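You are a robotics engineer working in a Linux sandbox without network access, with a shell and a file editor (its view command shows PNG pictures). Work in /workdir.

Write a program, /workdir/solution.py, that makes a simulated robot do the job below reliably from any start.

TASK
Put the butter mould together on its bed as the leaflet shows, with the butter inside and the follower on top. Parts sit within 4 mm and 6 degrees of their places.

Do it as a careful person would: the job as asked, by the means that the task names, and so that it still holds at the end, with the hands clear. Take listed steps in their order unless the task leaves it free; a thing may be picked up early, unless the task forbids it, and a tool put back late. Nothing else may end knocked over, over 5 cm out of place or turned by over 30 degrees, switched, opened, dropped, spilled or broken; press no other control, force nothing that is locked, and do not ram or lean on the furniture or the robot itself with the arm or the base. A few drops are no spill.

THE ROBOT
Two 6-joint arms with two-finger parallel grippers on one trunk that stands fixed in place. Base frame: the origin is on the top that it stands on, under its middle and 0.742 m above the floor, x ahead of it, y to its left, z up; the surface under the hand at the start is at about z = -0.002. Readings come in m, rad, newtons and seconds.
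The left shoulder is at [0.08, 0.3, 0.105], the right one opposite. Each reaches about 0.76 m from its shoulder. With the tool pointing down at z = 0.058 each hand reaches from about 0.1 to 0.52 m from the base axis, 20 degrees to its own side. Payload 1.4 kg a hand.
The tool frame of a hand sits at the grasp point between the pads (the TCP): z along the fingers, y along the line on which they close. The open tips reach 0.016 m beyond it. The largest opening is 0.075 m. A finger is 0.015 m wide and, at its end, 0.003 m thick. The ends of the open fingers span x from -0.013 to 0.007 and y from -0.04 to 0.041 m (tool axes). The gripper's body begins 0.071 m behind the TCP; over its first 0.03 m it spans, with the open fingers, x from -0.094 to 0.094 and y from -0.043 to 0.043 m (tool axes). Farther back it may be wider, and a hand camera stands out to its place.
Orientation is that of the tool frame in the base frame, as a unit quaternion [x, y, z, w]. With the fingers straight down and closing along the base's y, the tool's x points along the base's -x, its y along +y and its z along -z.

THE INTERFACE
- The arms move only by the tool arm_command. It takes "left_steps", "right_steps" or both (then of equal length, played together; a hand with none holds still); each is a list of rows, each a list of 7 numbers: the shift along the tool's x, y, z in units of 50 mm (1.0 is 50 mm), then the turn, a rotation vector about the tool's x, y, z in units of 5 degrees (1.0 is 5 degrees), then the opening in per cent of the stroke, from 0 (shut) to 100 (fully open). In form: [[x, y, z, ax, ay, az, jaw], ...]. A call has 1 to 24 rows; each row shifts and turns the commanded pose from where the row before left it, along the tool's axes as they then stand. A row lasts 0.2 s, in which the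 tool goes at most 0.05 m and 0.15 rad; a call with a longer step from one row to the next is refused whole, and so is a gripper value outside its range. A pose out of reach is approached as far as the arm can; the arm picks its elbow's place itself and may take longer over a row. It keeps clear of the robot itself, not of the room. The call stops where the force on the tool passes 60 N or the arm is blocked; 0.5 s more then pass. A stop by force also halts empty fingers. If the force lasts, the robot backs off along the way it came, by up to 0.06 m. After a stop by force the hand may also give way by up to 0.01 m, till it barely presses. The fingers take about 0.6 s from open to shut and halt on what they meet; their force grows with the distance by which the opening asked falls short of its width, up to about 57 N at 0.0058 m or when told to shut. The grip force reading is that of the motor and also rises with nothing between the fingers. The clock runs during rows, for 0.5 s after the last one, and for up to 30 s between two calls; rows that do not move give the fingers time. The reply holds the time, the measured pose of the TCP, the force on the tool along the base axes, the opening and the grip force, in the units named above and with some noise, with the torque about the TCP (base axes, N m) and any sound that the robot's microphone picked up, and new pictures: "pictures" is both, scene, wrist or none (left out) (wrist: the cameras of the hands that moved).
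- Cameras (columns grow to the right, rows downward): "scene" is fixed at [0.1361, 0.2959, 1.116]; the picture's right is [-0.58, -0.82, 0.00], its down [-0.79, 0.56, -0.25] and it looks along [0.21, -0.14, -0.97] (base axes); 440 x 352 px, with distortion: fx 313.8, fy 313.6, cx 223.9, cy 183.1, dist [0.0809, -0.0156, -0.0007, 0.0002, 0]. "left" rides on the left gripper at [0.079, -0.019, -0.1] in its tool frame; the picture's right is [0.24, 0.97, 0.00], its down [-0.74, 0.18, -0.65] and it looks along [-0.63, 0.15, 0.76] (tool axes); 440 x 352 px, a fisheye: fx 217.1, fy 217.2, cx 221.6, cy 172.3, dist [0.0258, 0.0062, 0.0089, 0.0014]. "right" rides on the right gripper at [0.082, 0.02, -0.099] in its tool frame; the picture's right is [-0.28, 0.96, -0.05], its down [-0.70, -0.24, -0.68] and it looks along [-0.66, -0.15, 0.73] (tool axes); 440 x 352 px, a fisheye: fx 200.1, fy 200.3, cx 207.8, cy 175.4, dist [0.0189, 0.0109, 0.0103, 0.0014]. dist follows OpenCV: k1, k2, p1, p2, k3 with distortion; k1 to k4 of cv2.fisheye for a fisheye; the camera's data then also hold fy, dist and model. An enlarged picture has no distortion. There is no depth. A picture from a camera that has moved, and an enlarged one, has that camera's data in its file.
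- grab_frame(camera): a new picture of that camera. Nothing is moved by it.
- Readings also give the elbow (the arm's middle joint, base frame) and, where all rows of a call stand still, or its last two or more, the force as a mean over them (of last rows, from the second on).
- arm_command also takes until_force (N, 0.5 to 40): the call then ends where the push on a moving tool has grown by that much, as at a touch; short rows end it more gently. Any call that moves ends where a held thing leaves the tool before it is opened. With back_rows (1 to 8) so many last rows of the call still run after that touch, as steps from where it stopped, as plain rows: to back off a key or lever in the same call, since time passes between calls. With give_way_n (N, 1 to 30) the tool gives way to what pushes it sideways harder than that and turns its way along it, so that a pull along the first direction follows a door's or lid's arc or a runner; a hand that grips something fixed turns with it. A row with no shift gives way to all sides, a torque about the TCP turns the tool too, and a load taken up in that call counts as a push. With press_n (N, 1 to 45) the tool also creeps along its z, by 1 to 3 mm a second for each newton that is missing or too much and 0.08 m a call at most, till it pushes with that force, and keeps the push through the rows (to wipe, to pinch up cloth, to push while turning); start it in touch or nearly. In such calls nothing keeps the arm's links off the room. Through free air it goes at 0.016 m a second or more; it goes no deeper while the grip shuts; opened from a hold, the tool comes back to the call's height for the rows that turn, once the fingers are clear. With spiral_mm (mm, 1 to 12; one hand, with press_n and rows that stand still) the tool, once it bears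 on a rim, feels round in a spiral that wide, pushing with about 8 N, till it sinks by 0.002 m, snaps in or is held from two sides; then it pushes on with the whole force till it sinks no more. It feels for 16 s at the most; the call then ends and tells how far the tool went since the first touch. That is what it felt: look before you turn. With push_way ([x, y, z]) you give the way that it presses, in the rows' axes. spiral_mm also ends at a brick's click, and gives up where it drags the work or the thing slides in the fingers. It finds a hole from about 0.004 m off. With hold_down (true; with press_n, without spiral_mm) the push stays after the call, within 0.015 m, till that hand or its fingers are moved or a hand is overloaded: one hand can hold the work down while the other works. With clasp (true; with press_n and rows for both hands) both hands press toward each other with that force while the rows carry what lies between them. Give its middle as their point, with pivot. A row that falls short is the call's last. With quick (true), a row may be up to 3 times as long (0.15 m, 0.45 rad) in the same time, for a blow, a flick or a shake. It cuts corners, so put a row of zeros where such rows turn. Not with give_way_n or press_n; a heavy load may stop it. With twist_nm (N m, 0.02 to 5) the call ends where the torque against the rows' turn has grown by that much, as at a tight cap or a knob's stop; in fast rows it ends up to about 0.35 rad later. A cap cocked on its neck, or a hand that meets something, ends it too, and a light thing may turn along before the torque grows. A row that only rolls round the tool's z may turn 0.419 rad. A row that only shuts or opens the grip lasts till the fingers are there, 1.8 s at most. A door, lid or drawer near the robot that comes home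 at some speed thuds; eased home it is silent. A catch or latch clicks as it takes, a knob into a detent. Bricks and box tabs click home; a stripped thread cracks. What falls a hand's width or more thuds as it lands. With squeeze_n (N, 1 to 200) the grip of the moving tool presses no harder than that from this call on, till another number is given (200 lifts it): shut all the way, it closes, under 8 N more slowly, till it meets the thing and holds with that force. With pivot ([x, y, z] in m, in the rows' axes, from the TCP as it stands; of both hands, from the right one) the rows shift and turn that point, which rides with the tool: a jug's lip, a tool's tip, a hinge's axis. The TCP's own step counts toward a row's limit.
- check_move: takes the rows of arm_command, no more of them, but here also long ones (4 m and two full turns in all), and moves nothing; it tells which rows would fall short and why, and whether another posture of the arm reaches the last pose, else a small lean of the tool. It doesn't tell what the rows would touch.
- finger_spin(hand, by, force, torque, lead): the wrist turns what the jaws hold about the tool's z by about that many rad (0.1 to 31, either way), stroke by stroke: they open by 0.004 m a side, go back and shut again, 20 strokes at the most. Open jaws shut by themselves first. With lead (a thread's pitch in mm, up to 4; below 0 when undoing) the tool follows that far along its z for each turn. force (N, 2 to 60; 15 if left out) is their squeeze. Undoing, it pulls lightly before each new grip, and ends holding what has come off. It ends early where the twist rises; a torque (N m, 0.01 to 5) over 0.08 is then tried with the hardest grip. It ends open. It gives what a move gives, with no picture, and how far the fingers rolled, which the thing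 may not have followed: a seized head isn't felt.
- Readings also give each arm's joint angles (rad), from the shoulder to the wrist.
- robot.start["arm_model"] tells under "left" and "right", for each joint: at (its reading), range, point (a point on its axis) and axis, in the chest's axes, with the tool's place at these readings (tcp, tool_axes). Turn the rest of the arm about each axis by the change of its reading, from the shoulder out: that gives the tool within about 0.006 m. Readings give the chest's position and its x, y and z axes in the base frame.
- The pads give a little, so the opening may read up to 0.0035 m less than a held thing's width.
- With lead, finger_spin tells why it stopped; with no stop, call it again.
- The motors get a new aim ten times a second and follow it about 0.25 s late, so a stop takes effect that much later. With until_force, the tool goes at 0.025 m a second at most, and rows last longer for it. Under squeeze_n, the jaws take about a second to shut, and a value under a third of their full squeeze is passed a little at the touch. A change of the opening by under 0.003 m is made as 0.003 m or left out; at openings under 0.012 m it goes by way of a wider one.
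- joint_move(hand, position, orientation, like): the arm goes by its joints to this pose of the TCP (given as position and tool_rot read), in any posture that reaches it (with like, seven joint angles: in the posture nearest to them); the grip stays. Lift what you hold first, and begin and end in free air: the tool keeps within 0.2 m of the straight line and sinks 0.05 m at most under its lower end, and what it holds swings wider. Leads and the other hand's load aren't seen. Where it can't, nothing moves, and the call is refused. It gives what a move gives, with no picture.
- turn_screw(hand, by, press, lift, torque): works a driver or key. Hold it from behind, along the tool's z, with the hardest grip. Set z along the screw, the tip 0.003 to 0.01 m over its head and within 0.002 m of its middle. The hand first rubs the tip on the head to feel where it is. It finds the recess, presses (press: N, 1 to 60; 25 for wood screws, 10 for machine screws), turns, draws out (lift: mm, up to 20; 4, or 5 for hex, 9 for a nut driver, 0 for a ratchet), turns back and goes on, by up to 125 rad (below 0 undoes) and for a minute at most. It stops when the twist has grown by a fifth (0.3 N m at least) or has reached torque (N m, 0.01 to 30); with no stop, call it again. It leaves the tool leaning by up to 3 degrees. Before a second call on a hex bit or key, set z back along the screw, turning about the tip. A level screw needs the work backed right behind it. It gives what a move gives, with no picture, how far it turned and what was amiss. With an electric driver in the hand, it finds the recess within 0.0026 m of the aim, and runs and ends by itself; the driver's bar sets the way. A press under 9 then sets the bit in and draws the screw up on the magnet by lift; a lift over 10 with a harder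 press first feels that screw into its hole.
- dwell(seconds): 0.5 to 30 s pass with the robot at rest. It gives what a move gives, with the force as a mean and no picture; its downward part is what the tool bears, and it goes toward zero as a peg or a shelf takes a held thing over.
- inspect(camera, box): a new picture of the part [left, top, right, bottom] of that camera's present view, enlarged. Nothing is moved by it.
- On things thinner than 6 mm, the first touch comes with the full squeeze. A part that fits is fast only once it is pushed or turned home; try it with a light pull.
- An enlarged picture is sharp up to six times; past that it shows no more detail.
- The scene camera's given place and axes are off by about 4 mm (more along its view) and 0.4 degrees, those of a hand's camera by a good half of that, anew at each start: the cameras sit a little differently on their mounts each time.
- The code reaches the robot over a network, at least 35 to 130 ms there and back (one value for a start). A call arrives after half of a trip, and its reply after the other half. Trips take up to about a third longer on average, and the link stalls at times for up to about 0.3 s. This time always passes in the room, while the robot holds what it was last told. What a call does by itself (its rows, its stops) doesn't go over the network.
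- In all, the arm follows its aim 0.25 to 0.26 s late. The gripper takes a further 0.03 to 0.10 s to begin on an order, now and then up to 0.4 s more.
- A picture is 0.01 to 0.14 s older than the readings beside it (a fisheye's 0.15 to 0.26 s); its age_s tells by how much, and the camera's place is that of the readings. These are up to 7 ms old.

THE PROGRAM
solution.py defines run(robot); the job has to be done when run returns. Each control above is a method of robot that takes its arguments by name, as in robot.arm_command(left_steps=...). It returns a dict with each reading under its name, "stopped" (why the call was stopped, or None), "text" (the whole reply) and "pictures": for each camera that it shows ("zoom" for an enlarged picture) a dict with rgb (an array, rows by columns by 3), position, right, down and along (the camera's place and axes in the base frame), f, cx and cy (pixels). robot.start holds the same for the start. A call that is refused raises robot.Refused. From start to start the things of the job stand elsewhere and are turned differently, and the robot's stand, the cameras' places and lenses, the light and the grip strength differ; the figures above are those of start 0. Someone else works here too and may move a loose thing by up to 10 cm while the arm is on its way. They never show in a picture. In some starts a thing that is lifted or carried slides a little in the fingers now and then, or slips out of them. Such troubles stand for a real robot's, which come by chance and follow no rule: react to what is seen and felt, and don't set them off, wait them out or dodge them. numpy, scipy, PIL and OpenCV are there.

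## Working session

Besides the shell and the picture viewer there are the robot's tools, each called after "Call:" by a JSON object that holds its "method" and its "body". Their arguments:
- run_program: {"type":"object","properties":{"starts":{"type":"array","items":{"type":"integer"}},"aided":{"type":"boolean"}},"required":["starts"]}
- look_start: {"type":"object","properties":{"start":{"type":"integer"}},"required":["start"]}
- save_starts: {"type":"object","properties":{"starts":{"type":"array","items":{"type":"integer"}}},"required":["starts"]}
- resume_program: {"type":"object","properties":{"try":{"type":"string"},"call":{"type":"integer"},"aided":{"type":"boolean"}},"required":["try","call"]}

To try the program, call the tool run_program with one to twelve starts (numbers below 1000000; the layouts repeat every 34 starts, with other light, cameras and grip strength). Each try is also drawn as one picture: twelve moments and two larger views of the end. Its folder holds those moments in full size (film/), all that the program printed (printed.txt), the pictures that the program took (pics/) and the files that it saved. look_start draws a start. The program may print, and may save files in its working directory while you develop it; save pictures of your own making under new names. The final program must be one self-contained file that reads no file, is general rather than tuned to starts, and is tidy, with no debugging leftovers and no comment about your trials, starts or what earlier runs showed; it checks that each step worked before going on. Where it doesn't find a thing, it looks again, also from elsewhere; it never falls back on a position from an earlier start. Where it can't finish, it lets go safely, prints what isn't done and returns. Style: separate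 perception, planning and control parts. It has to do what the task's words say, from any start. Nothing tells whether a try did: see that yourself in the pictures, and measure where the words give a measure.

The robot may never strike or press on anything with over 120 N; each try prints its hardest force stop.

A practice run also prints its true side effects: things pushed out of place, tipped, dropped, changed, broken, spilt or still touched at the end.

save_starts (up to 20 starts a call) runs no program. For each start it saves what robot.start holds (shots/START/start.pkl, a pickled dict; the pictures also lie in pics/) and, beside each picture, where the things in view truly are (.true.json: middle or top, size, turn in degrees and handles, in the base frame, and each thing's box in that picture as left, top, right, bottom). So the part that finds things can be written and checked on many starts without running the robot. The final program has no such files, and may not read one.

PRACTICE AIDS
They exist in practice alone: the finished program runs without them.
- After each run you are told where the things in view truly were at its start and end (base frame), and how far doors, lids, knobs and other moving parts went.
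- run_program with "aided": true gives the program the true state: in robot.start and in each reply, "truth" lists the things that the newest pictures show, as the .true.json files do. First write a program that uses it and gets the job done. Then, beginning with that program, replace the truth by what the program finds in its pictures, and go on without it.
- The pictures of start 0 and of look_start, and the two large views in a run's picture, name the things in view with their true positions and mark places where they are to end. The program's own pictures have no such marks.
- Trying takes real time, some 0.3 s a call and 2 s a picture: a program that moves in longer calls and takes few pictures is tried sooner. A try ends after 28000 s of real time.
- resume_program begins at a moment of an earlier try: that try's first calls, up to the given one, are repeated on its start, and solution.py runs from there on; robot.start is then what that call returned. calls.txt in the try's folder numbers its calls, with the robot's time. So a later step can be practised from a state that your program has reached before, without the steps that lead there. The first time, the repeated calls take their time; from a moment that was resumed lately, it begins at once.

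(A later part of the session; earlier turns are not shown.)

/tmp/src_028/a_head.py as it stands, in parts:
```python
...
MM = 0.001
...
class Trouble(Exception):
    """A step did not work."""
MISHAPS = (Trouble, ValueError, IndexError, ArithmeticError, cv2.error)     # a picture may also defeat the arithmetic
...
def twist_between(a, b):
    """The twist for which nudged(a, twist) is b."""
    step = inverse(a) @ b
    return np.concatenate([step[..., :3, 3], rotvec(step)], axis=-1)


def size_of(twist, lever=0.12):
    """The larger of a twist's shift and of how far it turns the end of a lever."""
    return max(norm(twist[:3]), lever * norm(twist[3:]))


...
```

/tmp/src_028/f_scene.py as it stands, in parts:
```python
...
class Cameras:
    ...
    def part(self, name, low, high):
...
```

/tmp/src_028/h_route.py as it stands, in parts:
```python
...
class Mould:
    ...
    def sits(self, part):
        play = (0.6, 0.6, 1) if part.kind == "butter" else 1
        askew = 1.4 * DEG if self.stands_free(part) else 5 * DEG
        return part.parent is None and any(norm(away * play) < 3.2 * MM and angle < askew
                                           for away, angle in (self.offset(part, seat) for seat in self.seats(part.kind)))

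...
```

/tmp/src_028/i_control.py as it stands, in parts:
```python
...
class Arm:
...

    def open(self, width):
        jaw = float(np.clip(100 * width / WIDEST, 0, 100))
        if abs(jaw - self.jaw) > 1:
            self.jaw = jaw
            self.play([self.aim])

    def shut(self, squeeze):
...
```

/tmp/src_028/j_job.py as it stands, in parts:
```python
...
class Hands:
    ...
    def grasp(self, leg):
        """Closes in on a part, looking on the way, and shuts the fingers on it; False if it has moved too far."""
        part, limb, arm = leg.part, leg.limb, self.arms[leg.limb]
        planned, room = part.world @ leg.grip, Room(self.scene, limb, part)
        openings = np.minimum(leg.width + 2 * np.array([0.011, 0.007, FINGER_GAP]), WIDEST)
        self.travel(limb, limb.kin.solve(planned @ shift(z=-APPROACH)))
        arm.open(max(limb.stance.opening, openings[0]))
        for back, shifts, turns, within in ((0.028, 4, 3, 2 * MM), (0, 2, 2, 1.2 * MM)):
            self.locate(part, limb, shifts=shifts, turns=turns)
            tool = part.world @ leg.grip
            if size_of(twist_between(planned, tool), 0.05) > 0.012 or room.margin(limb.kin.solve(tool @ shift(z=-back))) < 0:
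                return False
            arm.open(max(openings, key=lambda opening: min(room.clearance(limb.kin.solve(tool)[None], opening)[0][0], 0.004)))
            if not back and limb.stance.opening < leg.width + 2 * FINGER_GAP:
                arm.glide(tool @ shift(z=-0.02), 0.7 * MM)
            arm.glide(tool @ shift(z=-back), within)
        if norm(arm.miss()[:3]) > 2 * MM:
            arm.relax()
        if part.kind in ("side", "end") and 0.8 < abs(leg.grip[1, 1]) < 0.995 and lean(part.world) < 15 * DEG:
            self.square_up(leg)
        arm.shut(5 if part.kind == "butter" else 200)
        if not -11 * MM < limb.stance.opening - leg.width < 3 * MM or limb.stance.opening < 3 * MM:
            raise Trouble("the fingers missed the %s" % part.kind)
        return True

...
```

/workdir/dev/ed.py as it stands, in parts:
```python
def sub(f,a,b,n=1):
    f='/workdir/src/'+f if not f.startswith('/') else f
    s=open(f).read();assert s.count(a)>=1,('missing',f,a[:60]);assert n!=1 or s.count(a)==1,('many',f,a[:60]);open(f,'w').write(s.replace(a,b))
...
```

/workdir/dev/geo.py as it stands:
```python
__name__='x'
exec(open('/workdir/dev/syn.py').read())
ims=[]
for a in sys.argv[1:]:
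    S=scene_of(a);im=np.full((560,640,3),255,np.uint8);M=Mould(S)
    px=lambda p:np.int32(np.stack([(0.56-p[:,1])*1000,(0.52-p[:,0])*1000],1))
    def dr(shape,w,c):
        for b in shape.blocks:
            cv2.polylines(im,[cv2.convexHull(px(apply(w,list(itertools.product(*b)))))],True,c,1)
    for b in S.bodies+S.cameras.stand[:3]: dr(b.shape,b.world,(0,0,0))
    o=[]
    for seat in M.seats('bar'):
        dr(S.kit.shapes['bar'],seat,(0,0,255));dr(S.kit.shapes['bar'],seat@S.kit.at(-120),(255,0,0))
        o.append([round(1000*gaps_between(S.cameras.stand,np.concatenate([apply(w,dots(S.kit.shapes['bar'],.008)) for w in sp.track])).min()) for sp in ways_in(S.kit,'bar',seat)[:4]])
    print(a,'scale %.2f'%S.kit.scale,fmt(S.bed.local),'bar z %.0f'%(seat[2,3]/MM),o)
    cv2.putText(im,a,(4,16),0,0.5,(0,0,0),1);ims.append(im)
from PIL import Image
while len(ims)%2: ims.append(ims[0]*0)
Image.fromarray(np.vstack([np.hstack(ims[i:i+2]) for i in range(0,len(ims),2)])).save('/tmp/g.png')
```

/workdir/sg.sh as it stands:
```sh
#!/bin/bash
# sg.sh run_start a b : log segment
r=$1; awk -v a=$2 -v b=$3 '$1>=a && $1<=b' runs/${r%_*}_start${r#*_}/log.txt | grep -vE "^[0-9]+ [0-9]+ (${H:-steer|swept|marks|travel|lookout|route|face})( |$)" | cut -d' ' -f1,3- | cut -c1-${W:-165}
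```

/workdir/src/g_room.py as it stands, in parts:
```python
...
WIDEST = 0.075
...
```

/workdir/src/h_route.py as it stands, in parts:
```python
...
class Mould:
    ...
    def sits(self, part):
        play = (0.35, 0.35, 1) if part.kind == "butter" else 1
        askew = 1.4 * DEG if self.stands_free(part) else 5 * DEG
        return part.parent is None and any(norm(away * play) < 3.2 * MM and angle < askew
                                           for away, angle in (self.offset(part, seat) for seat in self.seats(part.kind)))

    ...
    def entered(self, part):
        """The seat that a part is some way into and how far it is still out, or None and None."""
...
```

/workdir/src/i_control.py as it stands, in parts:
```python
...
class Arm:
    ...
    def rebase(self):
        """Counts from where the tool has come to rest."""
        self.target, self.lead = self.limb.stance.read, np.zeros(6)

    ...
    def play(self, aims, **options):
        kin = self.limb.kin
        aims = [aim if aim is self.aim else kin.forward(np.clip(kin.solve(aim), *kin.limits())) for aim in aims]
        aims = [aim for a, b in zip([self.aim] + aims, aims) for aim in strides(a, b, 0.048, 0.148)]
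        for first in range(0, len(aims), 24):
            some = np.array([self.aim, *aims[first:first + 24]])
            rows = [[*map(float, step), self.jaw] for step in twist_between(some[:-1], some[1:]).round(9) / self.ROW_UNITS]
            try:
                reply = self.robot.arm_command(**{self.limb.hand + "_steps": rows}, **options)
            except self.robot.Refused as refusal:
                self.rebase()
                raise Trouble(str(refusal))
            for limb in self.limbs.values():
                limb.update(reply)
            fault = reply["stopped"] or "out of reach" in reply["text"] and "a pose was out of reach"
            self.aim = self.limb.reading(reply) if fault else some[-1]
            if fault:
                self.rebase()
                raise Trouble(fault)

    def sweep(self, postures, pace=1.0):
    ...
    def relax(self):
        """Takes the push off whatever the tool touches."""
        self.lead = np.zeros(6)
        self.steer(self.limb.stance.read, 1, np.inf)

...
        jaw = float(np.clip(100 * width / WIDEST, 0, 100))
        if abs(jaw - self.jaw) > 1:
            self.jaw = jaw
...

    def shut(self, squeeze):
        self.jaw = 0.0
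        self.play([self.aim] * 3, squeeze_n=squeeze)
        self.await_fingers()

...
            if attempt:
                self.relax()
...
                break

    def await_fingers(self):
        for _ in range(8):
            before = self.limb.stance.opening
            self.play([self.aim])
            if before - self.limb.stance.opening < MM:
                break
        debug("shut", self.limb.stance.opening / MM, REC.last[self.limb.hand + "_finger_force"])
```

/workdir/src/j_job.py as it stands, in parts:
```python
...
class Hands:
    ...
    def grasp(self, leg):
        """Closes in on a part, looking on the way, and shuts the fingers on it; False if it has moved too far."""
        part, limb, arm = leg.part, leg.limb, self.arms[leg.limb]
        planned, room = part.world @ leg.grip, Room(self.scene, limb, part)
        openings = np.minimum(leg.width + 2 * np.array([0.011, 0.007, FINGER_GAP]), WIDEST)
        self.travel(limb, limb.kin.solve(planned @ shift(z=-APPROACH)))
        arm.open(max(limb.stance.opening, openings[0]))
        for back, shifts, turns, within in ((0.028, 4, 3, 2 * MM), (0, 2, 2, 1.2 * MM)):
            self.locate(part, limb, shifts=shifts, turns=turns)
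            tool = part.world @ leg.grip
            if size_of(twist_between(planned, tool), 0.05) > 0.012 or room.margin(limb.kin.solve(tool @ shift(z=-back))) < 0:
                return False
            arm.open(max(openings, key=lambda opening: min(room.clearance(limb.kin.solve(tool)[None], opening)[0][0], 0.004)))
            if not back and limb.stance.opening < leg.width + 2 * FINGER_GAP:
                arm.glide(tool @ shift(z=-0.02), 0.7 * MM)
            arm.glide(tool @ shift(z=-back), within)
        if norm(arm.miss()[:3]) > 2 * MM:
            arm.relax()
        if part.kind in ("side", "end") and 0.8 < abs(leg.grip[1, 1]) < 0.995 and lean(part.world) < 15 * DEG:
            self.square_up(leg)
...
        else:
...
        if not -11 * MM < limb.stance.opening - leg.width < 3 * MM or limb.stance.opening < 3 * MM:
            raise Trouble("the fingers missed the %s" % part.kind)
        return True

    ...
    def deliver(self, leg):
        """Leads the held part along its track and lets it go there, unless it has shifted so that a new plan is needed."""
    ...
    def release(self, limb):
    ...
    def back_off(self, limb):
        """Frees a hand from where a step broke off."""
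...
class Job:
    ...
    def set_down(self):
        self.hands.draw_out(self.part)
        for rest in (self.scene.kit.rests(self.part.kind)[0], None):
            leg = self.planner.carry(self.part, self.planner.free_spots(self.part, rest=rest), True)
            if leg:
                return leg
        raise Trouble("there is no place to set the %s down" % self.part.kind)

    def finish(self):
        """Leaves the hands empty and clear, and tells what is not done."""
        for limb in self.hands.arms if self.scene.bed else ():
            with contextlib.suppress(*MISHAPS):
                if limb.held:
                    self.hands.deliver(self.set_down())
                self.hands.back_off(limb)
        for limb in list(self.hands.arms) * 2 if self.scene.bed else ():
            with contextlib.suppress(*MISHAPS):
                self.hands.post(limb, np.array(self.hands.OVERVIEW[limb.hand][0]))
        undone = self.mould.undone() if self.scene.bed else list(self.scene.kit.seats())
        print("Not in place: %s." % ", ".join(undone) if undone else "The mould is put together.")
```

```bash
cd /workdir && python - <<'EOF'
exec(open('dev/ed.py').read())
sub('i_control.py','''    def open(self, width):
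        jaw = float(np.clip(100 * width / WIDEST, 0, 100))
        if abs(jaw - self.jaw) > 1:
            self.jaw = jaw
            self.play([self.aim])
''','''    def open(self, width, **options):
        jaw = float(np.clip(100 * width / WIDEST, 0, 100))
        if abs(jaw - self.jaw) > 1:
            self.jaw = jaw
            self.play([self.aim], **options)
''')
sub('i_control.py','''    def await_fingers(self):''','''    def pinch(self, width):
        """Shuts lightly on a soft thing. The jaws then go in steps of 3 mm: they start so that one ends 2 mm deep."""
        self.open(width + 4 * MM, squeeze_n=200)
        for attempt, squeeze in enumerate((2, 2, 3)):
            if attempt:
                self.relax()
                self.open(width + 4 * MM)
            self.play([self.aim] * 2)
            self.shut(squeeze)
            if self.limb.stance.opening < width - 1.1 * MM:
                break

    def await_fingers(self):''')
sub('j_job.py','''        arm.shut(5 if part.kind == "butter" else 200)
''','''        if part.kind == "butter" and np.abs(leg.grip[:3, 1]).max() > 0.995:
            arm.pinch(leg.width)
        else:
            arm.shut(4 if part.kind == "butter" else 200)
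''')
sub('h_route.py','play = (0.6, 0.6, 1) if','play = (0.35, 0.35, 1) if')
EOF
cat lg.sh; grep -n -E "TROUBLE|LEG|BRING|PUSH|SHOVE|placed|released|TEXT" runs/030_start366/log.txt | sed -n '/LEG bar/,$p' | cut -d: -f2- | cut -c1-210 | head -40
```

```text
#!/bin/bash
# lg.sh run_start : key events
for r in "$@"; do echo "== $r"; grep -E "^[0-9]+ [0-9]+ (survey|explored|TROUBLE|LOST|STOPPED|SOUND|SHOVE|CLEAR|PUSH|FAIL|END|TIME${X:+|$X})" runs/${r%_*}_start${r#*_}/log.txt | cut -c1-${W:-170}; done
403 846 LEG bar left 0.46 <-7.1 0.0 22.6 177.3 0.0 31.3> <237.1 -33.3 -3.4 0.7 -1.2 -123.4> <320.0 364.1 44.6 0.0 0.0 -37.5>
421 872 BRING False 0.12 <-7.2 0.0 20.3 176.7 -1.2 33.3> <320.0 364.1 44.6 0.0 0.0 -37.5>
460 942 placed bar True [-0.79 -0.39 -0.21] 0.52
466 951 released bar [[[-0.78 -0.63 0.10] 0.18]]
474 974 LEG bar left 7.98 <0.0 1.8 32.2 116.4 -116.4 20.5> <311.9 6.5 -3.3 -0.0 -0.5 134.6> <201.1 237.0 44.6 0.0 0.0 -37.5>
495 1011 BRING False 7.08 <-0.2 1.5 31.8 116.4 -116.6 20.5> <201.1 237.0 44.6 0.0 0.0 -37.5>
516 1062 TEXT left hand out of reach, approached as far as the arm can: row 1 (row 1: the arm would meet the robot's body; short by 0.003 m and 0.017 rad)
516 1062 TROUBLE a pose was out of reach
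525 1083 BRING False 9.57 <-0.1 1.2 32.1 116.6 -116.3 19.7> <201.1 237.0 44.6 0.0 0.0 -37.5>
542 1123 TEXT left hand out of reach, approached as far as the arm can: row 1 (row 1: the arm would meet the robot's body; short by 0.003 m and 0.017 rad)
542 1123 TROUBLE a pose was out of reach
551 1138 BRING False 10.98 <0.0 1.3 32.2 116.5 -116.2 19.8> <189.4 246.0 44.6 0.0 0.0 -37.5>
567 1169 TEXT left hand out of reach, approached as far as the arm can: row 4 (row 4: the arm would meet the robot's body; short by 0.005 m and 0.017 rad)
567 1169 TROUBLE a pose was out of reach
576 1188 BRING False 11.35 <0.3 1.2 32.2 116.5 -116.2 19.8> <201.1 237.0 44.6 0.0 0.0 -37.5>
593 1222 TEXT left hand out of reach, approached as far as the arm can: row 2 (row 2: the arm would meet the robot's body; short by 0.003 m and 0.017 rad)
593 1222 TROUBLE a pose was out of reach
602 1242 BRING False 13.95 <0.1 1.3 32.1 116.5 -116.1 19.7> <201.1 237.0 44.6 0.0 0.0 -37.5>
618 1276 TEXT left hand out of reach, approached as far as the arm can: row 4 (row 4: the arm would meet the robot's body; short by 0.005 m and 0.017 rad)
618 1276 TROUBLE a pose was out of reach
628 1293 TEXT left hand out of reach, approached as far as the arm can: row 1 (row 1: the arm would meet the robot's body; short by 0.005 m and 0.0 rad)
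628 1293 TROUBLE a pose was out of reach
638 1310 TEXT left hand out of reach, approached as far as the arm can: row 1 (row 1: the arm would meet the robot's body; short by 0.004 m and 0.0 rad)
638 1310 TROUBLE a pose was out of reach
648 1324 TEXT left hand out of reach, approached as far as the arm can: row 1 (row 1: the arm would meet the robot's body; short by 0.004 m and 0.0 rad)
648 1324 TROUBLE a pose was out of reach
658 1338 TEXT left hand out of reach, approached as far as the arm can: row 1 (row 1: the arm would meet the robot's body; short by 0.003 m and 0.0 rad)
658 1338 TROUBLE a pose was out of reach
668 1352 TEXT left hand out of reach, approached as far as the arm can: row 1 (row 1: the arm would meet the robot's body; short by 0.004 m and 0.0 rad)
668 1352 TROUBLE a pose was out of reach
678 1366 TEXT left hand out of reach, approached as far as the arm can: row 1 (row 1: the arm would meet the robot's body; short by 0.004 m and 0.0 rad)
678 1366 TROUBLE a pose was out of reach
688 1383 TEXT left hand out of reach, approached as far as the arm can: row 1 (row 1: the arm would meet the robot's body; short by 0.005 m and 0.0 rad)
```

```bash
cd /workdir && cat src/g_room.py; sed -n '/^def robot_shape/,$p' src/c_kit.py
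```

```text
# ======================================================================================
# Planning
# ======================================================================================

WIDEST = 0.075


def shortfall(value, wanted):
    return (np.maximum(wanted - value, 0) / wanted) ** 2


class Room:
    """What one arm has to keep off: table, things, the robot itself, and what lies beyond the work."""

    HEED = 0.04
    BERTHS = dict(robot=0.003, leaflet=-0.015)

    def __init__(self, scene, limb, part=None, neighbour=None):
        self.limb, self.level = limb, scene.level
        self.bodies = [body for body in scene.bodies + scene.cameras.stand if body is not part]
        self.neighbour = neighbour
        self.shunned = scene.cameras.stand[:3] + scene.of_kind("leaflet")
        work = np.concatenate([apply(body.world, body.shape.corners) for body in scene.bodies if body.kind != "leaflet"]
                              + [[other.kin.foot + (x, 0, 0) for x in (-0.05, 0.08)] for other in scene.cameras.limbs.values()])
        self.fence = ConvexHull(work[:, :2]).equations
        self.back = scene.bed.local[:3, 1], (work @ scene.bed.local[:3, 1]).max()
        swings = [np.arctan2(*(body.centre - limb.kin.foot)[1::-1]) for body in [scene.bed] + scene.marks()]
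        self.swings = max(min(*swings, 0) - 0.3, -1.7), min(max(*swings, 0) + 0.3, 1.7)
        read = np.array([(swings[0], 0.3, 1.7, 1.0, 0, 0), (swings[0], 0.95, 0.65, 1.1, 0, 0)])      # folded and stretched
        true = limb.kin.solve(np.array([nudged(tool, limb.calibration.error(tool, limb.load)[0]) for tool in limb.kin.forward(read)]))
        self.offsets, self.slacks = read - true, self.slack(true)

    @staticmethod
    def slack(q):
        """How strongly the joint angles answer to a shift of the wrist."""
        return 1 / np.maximum(q[..., 2:3] - Kinematics.FORE_BEND, 0.15)

    def balls(self, q, opening, cargo=None):
        """Centres and radii of the balls that cover arm, hand and the points of a cargo, for many postures."""
        hand = self.limb.figure.hand_balls(opening)
        if cargo is not None:
            hand = np.vstack([hand, np.pad(cargo, ((0, 0), (0, 1)))])
        tools = self.limb.kin.forward(q)
        centres, radii = self.limb.figure.arm_balls(q)
        centres = np.concatenate([centres, hand[:, :3] @ tools[:, :3, :3].transpose(0, 2, 1) + tools[:, None, :3, 3]], 1)
        return np.float32(centres), np.float32(np.append(radii, hand[:, 3]))

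    def outside(self, points):
        return (points[..., :2] @ self.fence[:, :2].T + self.fence[:, 2]).max(-1)

    def clearance(self, q, opening, cargo=None):
        """For each posture the narrowest gap to anything, and a cost for nearing the stand or the leaflet, or leaving the work."""
        centres, radii = self.balls(q, opening, cargo)
        big = np.flatnonzero(radii > 0.013)
        hand = np.append(big[big >= 10], np.arange(10, len(radii), 6))
        own = (norm(centres[:, hand, None] - centres[:, None, :6]) - radii[hand, None] - radii[:6]).min((1, 2))
        gaps = np.minimum(centres[..., 2] - radii - self.level + 0.004, self.HEED)
        cramped = shortfall(gaps_between(self.shunned, centres[:, hand].reshape(-1, 3)).reshape(len(q), -1) - radii[hand], 0.03).max(1)
        for body in self.bodies:
            blocks = body.shape.blocks
            bounds = apply(body.world, list(itertools.product(*zip(blocks[..., 0].min(0), blocks[..., 1].max(0)))))
            berth, near = self.BERTHS.get(body.kind, 0), np.arange(len(radii)) > 0
            for axis in range(3):
                near = near & (np.abs(centres[..., axis] - bounds[:, axis].mean()) < np.ptp(bounds[:, axis]) / 2 + radii + berth + gaps)
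            found = gaps_to(blocks, np.float32(apply(inverse(body.world), centres[near])))
            gaps[near] = np.minimum(gaps[near], found - np.broadcast_to(radii, near.shape)[near] - berth)
        gap, near = np.minimum(gaps.min(1), own + 0.01), cramped > 0
        if near.any():      # the robot itself refuses postures that by their readings come close to its stand
            read, sizes = self.balls(self.reading(q[near]), opening)
            apart = gaps_between(self.shunned[:3], read.reshape(-1, 3)).reshape(len(read), -1) - sizes
            gap[near] = np.minimum(gap[near], apart[:, 10:].min(1) - 0.009)
        if self.neighbour:
            mine = np.append(np.arange(1, 10), hand)
            apart = cdist(centres[:, mine].reshape(-1, 3), self.neighbour[0]) - self.neighbour[1]
            gap = np.minimum(gap, (apart.min(1).reshape(len(q), -1) - radii[mine]).min(1) - 0.015)
        return gap, self.trespass(centres[:, big], radii[big]) + 3 * cramped

    def trespass(self, centres, radii):
        """For each set of balls, a cost for going low outside the work or far behind it, where unknown things may stand."""
        out = np.minimum(self.outside(centres) + radii - 0.08, 0.27 + radii - centres[..., 2])
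        out = np.maximum(out, 2 * (centres @ self.back[0] + radii - self.back[1] - 0.11))
        return (np.maximum(out.max(1), 0) / 0.05) ** 2

    def reading(self, q):
        """Roughly what the joints read in true postures."""
        share = np.minimum((self.slack(q) - self.slacks[0]) / (self.slacks[1] - self.slacks[0]), 2.5)
        return q + self.offsets[0] + share * (self.offsets[1] - self.offsets[0])

    def margin(self, q):
        """The angle left before a joint's limit, or before the wrist or the elbow goes slack."""
        q = self.reading(q)
        return np.minimum(self.limb.kin.margin(q), np.minimum(1.4 - np.abs(q[..., 4]), (q[..., 2] - 0.4) / 3))

    def bulk(self, q, opening, cargo=None):
        """The room that this arm takes in the given postures, for its neighbour to keep off."""
        centres, radii = self.balls(np.array(q), opening, cargo)
        some = (radii > 0.013) | (np.arange(len(radii)) % 5 == 0)
        return centres[:, some].reshape(-1, 3), np.tile(np.maximum(radii[some], 0.015), len(q))

    def path(self, goal, opening, cargo=None):
        """Postures along a short and free way to the goal, bred from bent versions of the straight one."""
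        start, random = self.limb.posture, np.random.default_rng(0)
        levers = np.array([0.35, 0.35, 0.3, 0.22, 0.17, 0.08])
        heed, lowness = (self.HEED, 0) if cargo is None else (0.028, 30)      # a part is carried low

        def postures(bends, count):
            share = (1 - np.cos(np.linspace(0, np.pi, count)))[:, None] / 2
            weights = 4 * share * (1 - share) * np.hstack([(1 - share) ** 3 * 2.5, 4 * share * (1 - share), share ** 3 * 2.5])
            return start + share * (goal - start) + weights @ bends

        def judge(bends, count):
            q = postures(bends, count)
            gap, out = (values.reshape(len(q), -1) for values in self.clearance(q.reshape(-1, 6), opening, cargo))
            steps = norm(np.gradient(q, axis=1) * levers)
            ease = np.minimum(gap[:, [0, -1]].min(1, keepdims=True) - 0.002, 0.004)
            faults = np.maximum(ease - gap, 0) + 0.2 * np.maximum(min(self.margin(q[0, [0, -1]]).min() - 0.01, 0.03) - self.margin(q), 0)
            height = np.maximum(self.limb.kin.forward(q)[..., 2, 3] - 0.07, 0)
            return (steps * (1 + 25 * shortfall(gap, heed) + 3 * out + lowness * height) + 100 * faults).sum(1), faults.any(1)

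        count = int(np.clip(norm((goal - start) * levers) / 0.018, 10, 32))
        lifts = [(0, 0, 0), (0, -0.06, 0), (0.25, 0.25, 0.25), (0.4, 0.4, 0.4)]
        lifts += [np.multiply(form, lift) for form in ((1, 0, 1), (1, 0.5, 1), (1, -0.3, 0), (0, -0.3, 1)) for lift in (0.05, 0.1, 0.2)]
        bends = np.array([np.outer(lift, (0, -1, -0.6, 0.6, 0, 0)) for lift in lifts])
        costs = judge(bends, count)[0]
        for width in (0.15, 0.15, 0.1, 0.1, 0.06, 0.06, 0.03) + (0.5, 0.3, 0.2, 0.1, 0.05) * 4:
            best = np.argsort(costs)[:4]
            fresh = np.repeat(bends[best], 6, 0) + random.normal(size=(24, 3, 6)) * random.random((24, 1, 1)) * width * 0.35 / levers
            bends, costs = np.vstack([bends[best], fresh]), np.append(costs[best], judge(fresh, count)[0])
            if width <= 0.05 and not judge(bends[[costs.argmin()]], 3 * count)[1][0]:
                return postures(bends[costs.argmin()], 60)
        raise Trouble("no free way for the %s arm" % self.limb.hand)

    def lookout(self, points, weights, near, keep_off=None, other_eye=None, inertia=0.15):
        """A free posture from which the hand's camera sees much of the points, and how well it sees each."""
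        limb, low, high = self.limb, (self.swings[0], -0.5, 0.9, -0.2, -1.1, -1.9), (self.swings[1], 1.0, 2.4, 1.45, 1.1, 1.9)
        q = np.vstack([limb.posture, np.random.default_rng(len(limb.calibration.lessons)).uniform(low, high, (6000, 6))])
        tools = limb.kin.forward(q)
        cameras = tools @ limb.figure.mount

        def sights(some):
            local = (points - some[:, None, :3, 3]) @ some[:, :3, :3]
            aim, far, above = unit(local), norm(local), some[:, None, 2, 3] - points[:, 2]
            seen = (aim[..., 2] > 0.7) & (aim[..., 1] < -0.02) & (aim[..., 1] > -0.62)
            return np.float32(seen * np.minimum(near / far, 1) ** 1.5 * np.clip(above / far / 0.6, 0, 1))

        quality = in_batches(sights, 200, cameras)
        worth = quality @ weights / weights.sum() - 0.02 * norm(q - q[0]) - 30 * (np.abs(tools[:, 2, 3] - 0.31) > 0.17)
        worth[0] += inertia or -1
        blocked = keep_off or self.neighbour
        rough = np.concatenate([limb.kin.chain(q)[0][:, 1:], tools[:, None, :3, 3], cameras[:, None, :3, 3]], 1)
        apart = in_batches(lambda some: (cdist(some, blocked[0]) - blocked[1]).min(1), 1000, rough.reshape(-1, 3))
        worth -= 20 * shortfall(apart.reshape(len(q), -1).min(1), 0.1) + self.trespass(rough, 0.03)
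        best = np.argsort(-worth)[:250]
        neighbour, self.neighbour = self.neighbour, blocked
        gap, out = self.clearance(q[best], WIDEST)
        self.neighbour = neighbour
        worth[best] -= 20 * shortfall(gap, 0.035) + out
        best = best[np.argsort(-worth[best])[:16]]
        for i in best:
            eye = cameras[i, :3, 3]
            hidden = shaded(eye, points, *blocked) | (cast(self.bodies, eye, points - eye)[0] > 1.02)
            worth[i] -= (quality[i] * hidden) @ weights / weights.sum()
            quality[i] *= ~hidden
            if other_eye is not None:
                worth[i] -= 0.7 * shaded(other_eye, points, *self.bulk(q[[i]], WIDEST)) @ weights / weights.sum()
        choice = best[worth[best].argmax()]
        debug("lookout", limb.hand, choice, worth[choice], q[choice])
        return q[choice], quality[choice]


def shaded(eye, points, centres, radii):
    """Tells for each point whether one of the balls lies between it and the eye."""
    along = np.clip(unit(points - eye) @ (centres - eye).T, 0, norm(points - eye)[:, None] - 0.03)
    return (norm(unit(points - eye)[:, None] * along[..., None] - (centres - eye)) < radii).any(1)
def robot_shape(*boxes, guards=()):
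    """Guards are boxes that hide nothing from a camera, but that hands and parts have to keep out of."""
    shape = Shape()
    for spans in boxes:
        shape.box(spans, ROBOT, edges=False)
    return shape.finish(*boxes, *guards)


class Figure:
    """The bulk of one arm: solids that hide things from a camera, and balls that keep it off them."""

    FINGER = np.array([(16, -3, 7, 3), (-15, -29, 10, 7.5), (-37, -49, 12, 17), (-48, -66, 13, 22),
                       (-54, -90, 13, 24), (-71, -92, 13, 24)], float)     # z, least x, most x, thickness
    FINGER_EDGES = np.array([[(-1.4, -0.05, 15.8), (-5, -0.3, 13), (-16.1, -0.35, 0), (-33.9, 0.8, -20), (-48.9, 1.8, -37)],
                             [(6.2, 0.3, 15.9), (8.5, 2.0, 12), (7.7, 4.55, 0), (8.3, 7.1, -15), (8.1, 13.8, -30)]])
    PALM = robot_shape([(-100, 12), (-45, 45), (-92, -62)], [(-75, -13), (-31, 31), (-200, -92)])
    LINKS = [robot_shape([(-33, 33), (-38, 38), (-35, 295)]),
             robot_shape([(-92, -28), (-32, 32), (0, 280)], [(-92, 38), (-48, 48), (-38, 75)]),
             robot_shape([(-92, 36), (-38, 38), (-112, 35)])]
    CAMERA = robot_shape([(-16, 16), (-16, 16), (-20, 14)])

    def __init__(self, hand, mount):
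        self.kin, self.mount = Kinematics(hand), mount
        self.fingers = {sign: self.finger(sign) for sign in (-1, 1)}
        self.gloves = {sign: self.glove(sign) for sign in (-1, 1)}
        self.stalk = Shape()
        ends = np.array([(-20, 0, -120), mount[:3, 3] / MM - (0, 0, 5)])
        self.stalk.solid([end + (0, y, z) for end in ends for y in (-7, 7) for z in (-7, 7)], ROBOT, False)
        self.stalk.finish()

    @classmethod
    def finger(cls, sign):
        """The part of a finger by whose outline its own camera finds its place."""
        shape, edges = Shape(1.0, 1.0), cls.FINGER_EDGES * (1, sign, 1)
        shape.line(*edges[:, 0])
        for i in range(edges.shape[1] - 1):
            inner, outer = edges[:, i:i + 2]
            shape.solid([*inner, *outer, *(outer * (1, 0.1, 1))], ROBOT, False)
            shape.line(*inner)
            shape.line(*outer)
        return shape.finish()

    @classmethod
    def glove(cls, sign):
        shape = Shape()
        for upper, lower in zip(cls.FINGER, cls.FINGER[1:]):
            shape.solid([(x, sign * y, z + 0.5) for z, x0, x1, thick in (upper, lower)
                         for x in (x0 - 1, x1) for y in (-0.4, thick + 0.5)], ROBOT, False)
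        return shape.finish()

    def link_poses(self, q):
        q = np.asarray(q, float)
        points = self.kin.chain(q)[0]
        out = np.zeros(q.shape[:-1] + (3, 4, 4))
        out[..., :3, :3] = axis_turns(2, q[..., :1]) @ axis_turns(1, np.cumsum(q[..., 1:4], -1))
        out[..., :3, 3], out[..., 3, 3] = points[..., [0, 1, 3], :], 1
        return out

    def hand_balls(self, opening):
        """Centres (tool frame) and radii of balls that cover the hand, with some room to spare."""
        balls = []
        for z in (14.5, 10, 4, -4, -14, -26, -38, -50, -62):
            x0, x1, thick = (np.interp(-z, -self.FINGER[:, 0], self.FINGER[:, i]) for i in (1, 2, 3))
            r = thick / 2
            for x in np.linspace(x0 + r, x1 - r, int((x1 - x0) / max(thick, 9)) + 1):
                balls += [(x, sign * (opening / MM / 2 + r), z, r + (15 - z) * 0.07) for sign in (-1, 1)]
        balls += [(x, y, -80, 22) for x in (-84, -44, -4) for y in (-29, 0, 29)]
        balls += [(-50, 0, -112, 45), (-44, 0, -140, 40), (-44, 0, -170, 45)]
        camera = self.mount[:3, 3] / MM
        balls += [(*camera, 25), (*(0.65 * camera + (-7, 0, -45)), 14), (*(0.35 * camera + (-13, 0, -80)), 14)]
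        return np.array(balls) * MM

    def arm_balls(self, q):
        """Centres (world) and radii of balls that cover upper arm, forearm and wrist."""
        local = np.array([(0, 0, 70, 45), (0, 0, 135, 42), (0, 0, 200, 42), (1, 0, 0, 58), (1, -55, 40, 55),
                          (1, -60, 110, 42), (1, -60, 175, 42), (2, 0, -74, 50), (2, -55, -55, 48), (2, -60, 0, 50)])
        poses = self.link_poses(q)[..., local[:, 0], :3, :]
        centres = poses[..., 3] + (poses[..., 0] * local[:, 1:2] + poses[..., 2] * local[:, 2:3]) * MM
        return centres, local[:, 3] * MM


def robot_stand():
    """The arms' feet and the mast between them."""
    foot = robot_shape([(-44, 44), (-107, 107), (-20, -3)], *[[(-x, x), (-y, y), (0, 75)] for x, y in ((37, 20), (30, 30), (20, 37))],
                       *[[(-x, x + 12), (-y, y), (72, 138)] for x, y in ((40, 28), (30, 40), (18, 48))],
                       guards=[[(-36, 36), (-100, 100), (-10, 53)]])
    mast = robot_shape(*[[(-x, x), (-y, y), (-10, 70)] for x, y in ((50, 18), (38, 38), (18, 50))], [(-40, 28), (-28, 28), (0, 130)])
    pole = robot_shape([(-22, 22), (-22, 22), (0, 750)])
    return [Body("robot", foot, shift(*Kinematics(hand).foot)) for hand in HANDS] + [
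        Body("robot", mast), Body("robot", pole, shift(z=0.08) @ turn(y=-16 * DEG))]
```

```bash
cd /workdir && cat sh.sh; awk '$1>=495&&$1<=525' runs/030_start366/log.txt | grep -v -E " (marks|aim|lookout|swept) " | cut -c1-190; python dev/geo.py r030_366 r030_353 2>&1 | tail -3
```

```text
#!/bin/bash
H=${H:-"steer|swept|marks|travel|lookout|route|face|aim|shut"} W=${W:-150} ./sg.sh "$@" | sed -E '/(glide|ease)/ s/\] \[[^]]*\] \[/] [/; s/ hand \[.*//; s/([0-9]\.[0-9])[0-9]([] ])/\1\2/5g'
495 1006 look bar held 4 0.63 1049 0.84 0.94 all 0.58 body [1.75 -1.02 -0.57 -0.44 -0.40 -0.10] hand [-0.08 0.26 -0.05 -0.10 -0.02 0.00]
495 1007 route bar 7.08 24 14 [[0 93 10]]
495 1008 route bar 7.08 581 22 [[0 93 10]]
495 1009 route bar 7.08 24 14 [[0 139 10]]
495 1011 route bar 7.08 581 22 [[0 139 10]]
495 1011 BRING False 7.08 <-0.2 1.5 31.8 116.4 -116.6 20.5> <201.1 237.0 44.6 0.0 0.0 -37.5>
495 1011 travel left [0.39 0.00 2.12 1.37 -0.05 0.06]
501 1033 look bar held 4 0.52 712 0.82 0.94 all 0.56 body [0.06 0.41 -0.67 0.69 -0.21 -0.20] hand [-0.81 -0.64 -0.52 -0.07 -0.12 0.12]
501 1033 follow pin 0.21 276 [0.36 -1.78 2.37 -0.97 0.15 0.25]
502 1037 steer [0.15 -0.82 0.35 -0.07 -0.12 0.19] [0.05 -0.29 0.12 -0.03 -0.04 0.07]
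502 1037 glide [0.15 -0.82 0.35 -0.07 -0.12 0.19] [0.05 -0.29 0.12 -0.03 -0.04 0.07] [-0.50 -0.30 -1.20]
503 1038 steer [-0.54 -0.16 -0.60 -0.03 0.31 -0.03] [-0.13 -0.34 -0.09 -0.04 0.07 0.06]
503 1038 glide [-0.54 -0.16 -0.60 -0.03 0.31 -0.03] [-0.13 -0.34 -0.09 -0.04 0.07 0.06] [0.50 0.00 -0.90]
507 1044 look bar held 4 0.52 776 0.77 0.94 all 0.57 body [0.09 -0.05 -0.23 -0.54 -0.18 -0.02] hand [-0.20 0.11 0.01 -0.17 0.08 0.05]
507 1045 follow pin 0.23 218 [0.05 -2.26 -0.30 1.90 0.18 -0.47]
508 1048 steer [-0.25 0.08 -0.04 -0.12 0.18 0.10] [-0.22 -0.32 -0.10 -0.08 0.13 0.09]
508 1048 glide [-0.25 0.08 -0.04 -0.12 0.18 0.10] [-0.22 -0.32 -0.10 -0.08 0.13 0.09] [0.40 1.10 -0.80]
509 1050 steer [0.25 0.11 -0.64 -0.17 -0.06 -0.02] [-0.14 -0.28 -0.33 -0.14 0.11 0.09]
509 1050 ease 1 4 [0.25 0.11 -0.64 -0.17 -0.06 -0.02] [-0.14 -0.28 -0.33 -0.14 0.11 0.09] [-0.40 -0.10 -0.80]
510 1052 steer [0.65 -0.45 -0.05 0.07 -0.11 0.37] [0.09 -0.43 -0.34 -0.11 0.07 0.22]
510 1052 ease 2 4 [0.65 -0.45 -0.05 0.07 -0.11 0.37] [0.09 -0.43 -0.34 -0.11 0.07 0.22] [0.00 0.60 -0.90]
511 1054 steer [1.65 0.68 -0.95 0.12 0.00 -0.09] [1.04 -0.04 -0.89 -0.04 0.07 0.17]
511 1054 ease 3 4 [1.65 0.68 -0.95 0.12 0.00 -0.09] [1.04 -0.04 -0.89 -0.04 0.07 0.17] [-0.10 0.60 -0.30]
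512 1056 steer [0.05 0.22 0.55 0.14 0.12 0.05] [1.06 0.04 -0.70 0.00 0.12 0.19]
512 1056 ease 4 4 [0.05 0.22 0.55 0.14 0.12 0.05] [1.06 0.04 -0.70 0.00 0.12 0.19] [-0.30 0.40 -1.20]
513 1058 steer [0.18 1.25 0.01 -0.06 -0.16 0.12] [1.12 0.49 -0.70 -0.02 0.06 0.23]
513 1058 ease 1 4 [0.18 1.25 0.01 -0.06 -0.16 0.12] [1.12 0.49 -0.70 -0.02 0.06 0.23] [0.10 0.50 -0.30]
514 1060 steer [0.11 -0.61 0.07 0.01 -0.10 0.33] [1.16 0.28 -0.67 -0.02 0.02 0.35]
514 1060 ease 2 4 [0.11 -0.61 0.07 0.01 -0.10 0.33] [1.16 0.28 -0.67 -0.02 0.02 0.35] [0.00 0.00 -0.50]
515 1061 steer [0.04 -1.07 -0.26 0.12 0.08 0.37] [1.17 -0.10 -0.76 0.03 0.05 0.48]
515 1061 ease 3 4 [0.04 -1.07 -0.26 0.12 0.08 0.37] [1.17 -0.10 -0.76 0.03 0.05 0.48] [0.00 0.10 -0.20]
516 1062 TEXT left hand out of reach, approached as far as the arm can: row 1 (row 1: the arm would meet the robot's body; short by 0.003 m and 0.017 rad)
516 1062 TROUBLE a pose was out of reach
517 1064 steer [0.00 0.00 0.00 0.00 0.00 0.00] [0.00 0.00 0.00 0.00 0.00 0.00]
518 1065 shut 24.30 60.00
519 1067 steer [-0.00 -0.00 0.00 -0.00 -0.00 -0.00] [-0.00 -0.00 0.00 -0.00 -0.00 -0.00]
519 1067 glide [-0.00 -0.00 0.00 -0.00 -0.00 -0.00] [-0.00 -0.00 0.00 -0.00 -0.00 -0.00] [0.40 -0.20 -0.70]
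523 1071 look bar held 4 0.48 829 0.79 0.88 all 0.54 body [0.02 -0.26 0.61 -0.42 -0.15 0.03] hand [-0.12 0.17 0.11 -0.06 -0.08 -0.26]
523 1071 follow pin 0.23 137 [0.45 -2.45 2.85 -6.81 0.63 1.73]
524 1075 steer [-1.90 -1.20 1.90 0.48 -0.40 0.13] [-1.60 -1.01 1.60 0.40 -0.34 0.11]
525 1076 shut 74.50 0.10
525 1080 route bar 9.57 24 21 [[0 93 10]]
525 1083 route bar 9.61 24 20 [[0 139 16]]
525 1083 BRING False 9.57 <-0.1 1.2 32.1 116.6 -116.3 19.7> <201.1 237.0 44.6 0.0 0.0 -37.5>
525 1083 travel right [1.21 -0.14 1.63 0.82 -0.24 0.97]
r030_366 scale 1.06 <315.4 258.4 20.5 -0.0 -0.0 -127.5> bar z 43 [[106, 107, 130, 78], [-10, -12, -1, -14]]
r030_353 scale 1.04 <370.0 219.6 19.1 -0.0 -0.0 -125.7> bar z 42 [[147, 148, 171, 119], [35, 36, 56, 31]]
```

View /tmp/g.png

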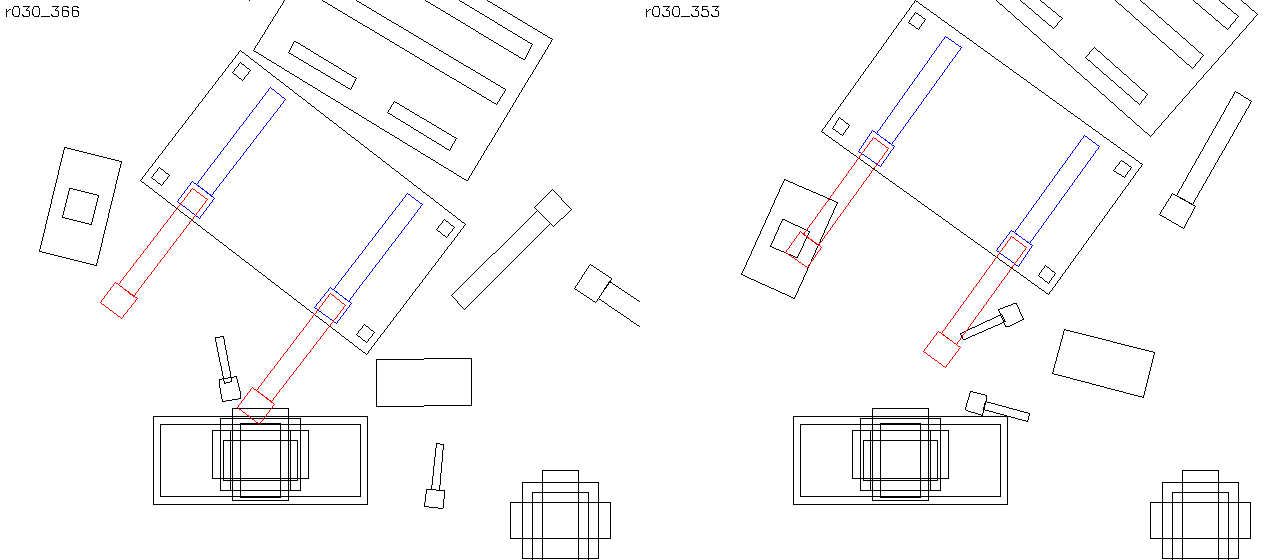

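```bash
cd /workdir && python - <<'EOF'
exec(open('dev/ed.py').read())
sub('i_control.py','''            if fault:
                self.rebase()
                raise Trouble(fault)
''','''            if reply["stopped"] or size_of(twist_between(self.aim, some[-1])) > 12 * MM:
                self.rebase()
                raise Trouble(fault)
''')
sub('j_job.py','''                    self.hands.deliver(self.set_down())
                self.hands.back_off(limb)
        for limb in list(self.hands.arms) * 2 if self.scene.bed else ():
''','''                    self.hands.deliver(self.set_down())
            with contextlib.suppress(*MISHAPS):
                if limb.held and self.mould.entered(limb.held)[0] is not None:
                    self.hands.release(limb)
                self.hands.back_off(limb)
        for limb in [limb for limb in self.hands.arms if not limb.held] * 2 if self.scene.bed else ():
''')
EOF
grep -n "def size_of" -A4 src/a_head.py; grep -E "TROUBLE|LEG|BRING|PUSH|SHOVE|placed|released|TEXT|pushed|look pin|LOST|explored" runs/030_start353/log.txt | sed -n '/LEG pin/,$p' | cut -c1-170 | head -60
```

```text
99:def size_of(twist, lever=0.12):
100-    """The larger of a twist's shift and of how far it turns the end of a lever."""
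101-    return max(norm(twist[:3]), lever * norm(twist[3:]))
102-
103-
548 1063 LEG pin right 3.57 <7.6 0.0 6.6 -0.0 -125.0 -0.0> <204.9 188.9 6.5 78.8 -52.6 89.9> <367.8 116.3 91.4 0.1 1.6 -65.7>
556 1095 look pin  3 0.50 364 0.36 1.00 all 0.52 body [0.34 -0.18 0.15 -1.04 0.27 0.24] hand [-2.55 0.56 0.36 -0.15 -0.06 -0.09]
562 1102 look pin  3 0.51 387 0.37 1.00 all 0.53 body [-0.08 -0.00 -0.15 0.15 -0.02 0.22] hand [0.93 -1.29 0.31 0.02 0.17 0.28]
575 1114 look pin held 3 0.60 240 0.83 0.90 all 0.54 body [-0.42 -0.14 -0.06 0.19 0.12 0.08] hand [-0.12 0.35 0.28 -0.07 0.01 -0.04]
575 1115 BRING False 2.13 <7.4 0.5 7.3 0.6 -125.1 0.6> <367.8 116.3 91.4 0.1 1.6 -65.7>
581 1130 look pin held 4 0.54 364 -0.13 0.91 all 0.56 body [0.13 0.07 0.31 -0.09 -0.01 -0.03] hand [0.05 -0.50 0.76 -0.13 -0.09 -0.11]
589 1142 look pin held 4 0.53 366 0.02 0.91 all 0.56 body [-0.01 -0.02 -0.08 -0.24 -0.00 -0.08] hand [-0.07 0.01 -0.02 -0.01 -0.00 0.02]
602 1158 look pin held 4 0.54 337 0.32 0.88 all 0.56 body [-0.06 -0.04 -0.03 0.01 -0.05 -0.00] hand [-1.19 0.76 -0.92 -0.15 -0.00 0.08]
602 1158 placed pin True [1.43 0.87 1.02] 0.23
608 1168 look pin  4 0.54 477 0.48 0.89 all 0.57 body [1.46 1.03 0.31 0.03 0.19 0.06] hand [-0.29 -0.39 1.01 0.02 0.03 -0.09]
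608 1168 released pin [[[-0.21 1.72 0.31] 0.19]]
608 1270 LEG pin right 16.08 <4.8 8.4 -27.6 81.3 47.0 -96.9> <113.4 223.9 7.0 -68.6 -70.3 -93.4> <306.0 -84.0 6.6 68.1 88.7 126.4>
615 1301 look pin  2 0.55 128 0.62 1.00 all 0.58 body [-0.61 -0.09 1.04 -3.50 1.22 -0.20] hand [-0.90 -0.39 -1.43 -0.02 -0.13 -0.02]
619 1305 look pin  2 0.53 103 0.50 0.75 all 0.59 body [0.04 -0.18 -0.04 0.04 0.40 -0.07] hand [-0.18 -0.15 -0.36 0.01 -0.01 0.04]
625 1310 TROUBLE the right hand is held up
635 1323 look pin  2 0.57 113 0.00 0.00 all 0.60 body [-0.54 -0.29 0.22 0.12 -0.10 -0.02] hand [-0.78 0.44 -0.12 -0.03 -0.13 -0.05]
635 1359 TROUBLE the hands cannot get at what comes next
643 1383 look pin  2 0.56 112 0.00 0.00 all 0.59 body [-0.36 -0.18 0.12 -0.11 -0.03 -0.04] hand [-0.36 0.34 -0.10 -0.00 -0.06 0.04]
643 1419 TROUBLE the hands cannot get at what comes next
652 1447 look pin  3 0.53 227 0.79 0.99 all 0.58 body [0.41 0.53 -0.13 -0.18 -0.09 -0.03] hand [-0.51 0.56 0.45 -0.10 -0.12 -0.01]
652 1530 LEG pin right 17.37 <4.7 8.1 -3.6 76.5 44.2 -99.7> <113.8 225.2 6.0 -69.3 -67.2 -97.1> <276.0 -84.0 6.6 68.1 88.7 126.4>
658 1556 look pin  3 0.49 163 0.59 1.00 all 0.52 body [0.60 0.48 0.28 -0.01 0.11 -0.41] hand [-0.46 2.04 0.80 -0.22 0.00 -0.36]
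663 1561 look pin  3 0.53 177 0.48 1.00 all 0.57 body [-0.32 -0.13 -0.43 0.18 -0.06 -0.12] hand [-0.24 -1.11 -0.74 0.08 -0.05 0.10]
670 1566 TROUBLE the right hand is held up
681 1578 look pin  3 0.57 271 0.00 0.00 all 0.58 body [-0.82 -0.11 -0.26 0.19 -0.04 0.02] hand [-0.89 -0.59 -0.47 0.13 -0.17 0.13]
681 1620 LEG pin right 17.24 <4.3 7.5 -5.1 66.8 38.6 -104.8> <114.1 224.7 5.5 -69.1 -67.4 -96.8> <186.0 -24.0 6.6 68.1 88.7 126.4>
685 1644 look pin  3 0.51 266 0.59 1.00 all 0.52 body [1.92 0.43 0.58 -0.06 0.61 0.12] hand [-0.59 1.95 0.69 -0.15 0.04 -0.37]
690 1648 look pin  3 0.51 281 0.56 1.00 all 0.49 body [-0.61 -0.21 -0.25 -0.03 -0.16 -0.04] hand [-0.33 -1.52 -0.89 0.04 -0.06 0.13]
700 1657 TROUBLE the right hand is held up
711 1670 look pin  3 0.59 255 0.00 0.00 all 0.62 body [-0.66 -0.44 -0.30 1.23 -0.29 0.01] hand [-0.55 -0.33 0.42 0.14 -0.07 0.11]
711 1730 LEG pin right 18.77 <4.7 8.1 -3.6 76.5 44.2 -99.7> <113.7 224.8 6.1 -68.3 -68.0 -95.9> <189.6 -28.7 6.6 74.9 74.9 116.7>
717 1756 look pin  3 0.52 233 0.59 1.00 all 0.51 body [1.09 -0.02 0.43 -0.03 0.15 -0.14] hand [-0.10 0.38 0.00 -0.09 0.02 -0.06]
722 1761 look pin  3 0.53 249 0.52 1.00 all 0.57 body [-0.41 0.01 -0.53 -0.07 0.11 -0.02] hand [0.07 -1.12 -0.59 0.04 -0.01 0.11]
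728 1766 TEXT right hand out of reach, approached as far as the arm can: row 3 (row 3: the arm would meet the robot's body; short by 0.004 m and 0.017 rad)
728 1766 TROUBLE a pose was out of reach
739 1778 look pin  3 0.60 359 0.00 0.00 all 0.62 body [0.70 -1.69 0.52 2.55 0.24 0.10] hand [0.28 -0.79 -0.06 0.12 0.01 0.07]
739 1806 TROUBLE the hands cannot get at what comes next
748 1830 look pin  3 0.59 360 0.00 0.00 all 0.59 body [-0.21 0.00 -0.06 -0.08 -0.01 0.06] hand [0.00 0.00 0.00 0.00 0.00 0.00]
748 1859 TROUBLE the hands cannot get at what comes next
757 1883 look pin  3 0.60 358 0.00 0.00 all 0.60 body [0.06 -0.06 0.03 0.09 -0.04 0.10] hand [0.00 0.00 0.00 0.00 0.00 0.00]
757 1912 TROUBLE the hands cannot get at what comes next
766 1937 look pin  3 0.59 347 0.00 0.00 all 0.60 body [-0.01 0.04 0.02 -0.08 0.04 0.09] hand [-0.73 0.02 -0.44 -0.01 -0.12 0.07]
766 1965 TROUBLE the hands cannot get at what comes next
775 1990 look pin  3 0.59 256 0.00 0.00 all 0.59 body [-1.38 -0.22 -0.30 0.17 0.29 0.03] hand [0.00 0.00 0.00 0.00 0.00 0.00]
775 1996 SHOVE pin inf 15.45 right <112.0 225.5 5.4 -66.2 -69.0 -93.9> <103.8 183.8 5.4 -100.3 -45.1 -124.6>
782 2009 look pin  2 0.52 247 0.72 1.00 all 0.52 body [-0.81 -0.60 1.58 0.10 -0.08 0.07] hand [-0.99 -1.09 -0.37 -0.06 -0.02 0.07]
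798 2025 look pin  3 0.04 312 0.01 1.00 all 0.37 body [0.62 -2.27 -1.56 0.74 0.47 0.01] hand [0.97 1.09 -0.32 -0.12 0.07 -0.05]
798 2025 TROUBLE the pin is not where it was
807 2033 look pin  2 0.03 241 0.00 0.00 all 0.03 body [0.45 -1.46 0.94 -0.79 -0.25 0.00] hand [0.00 0.00 0.00 0.00 0.00 0.00]
809 2034 look pin  2 0.03 296 0.02 1.00 all 0.36 body [-2.08 -1.03 -1.15 -1.47 -1.09 -0.03] hand [-0.17 0.05 -0.69 0.02 0.06 0.12]
809 2034 LOST pin <106.3 184.6 5.8 -100.2 -45.2 -124.7>
```

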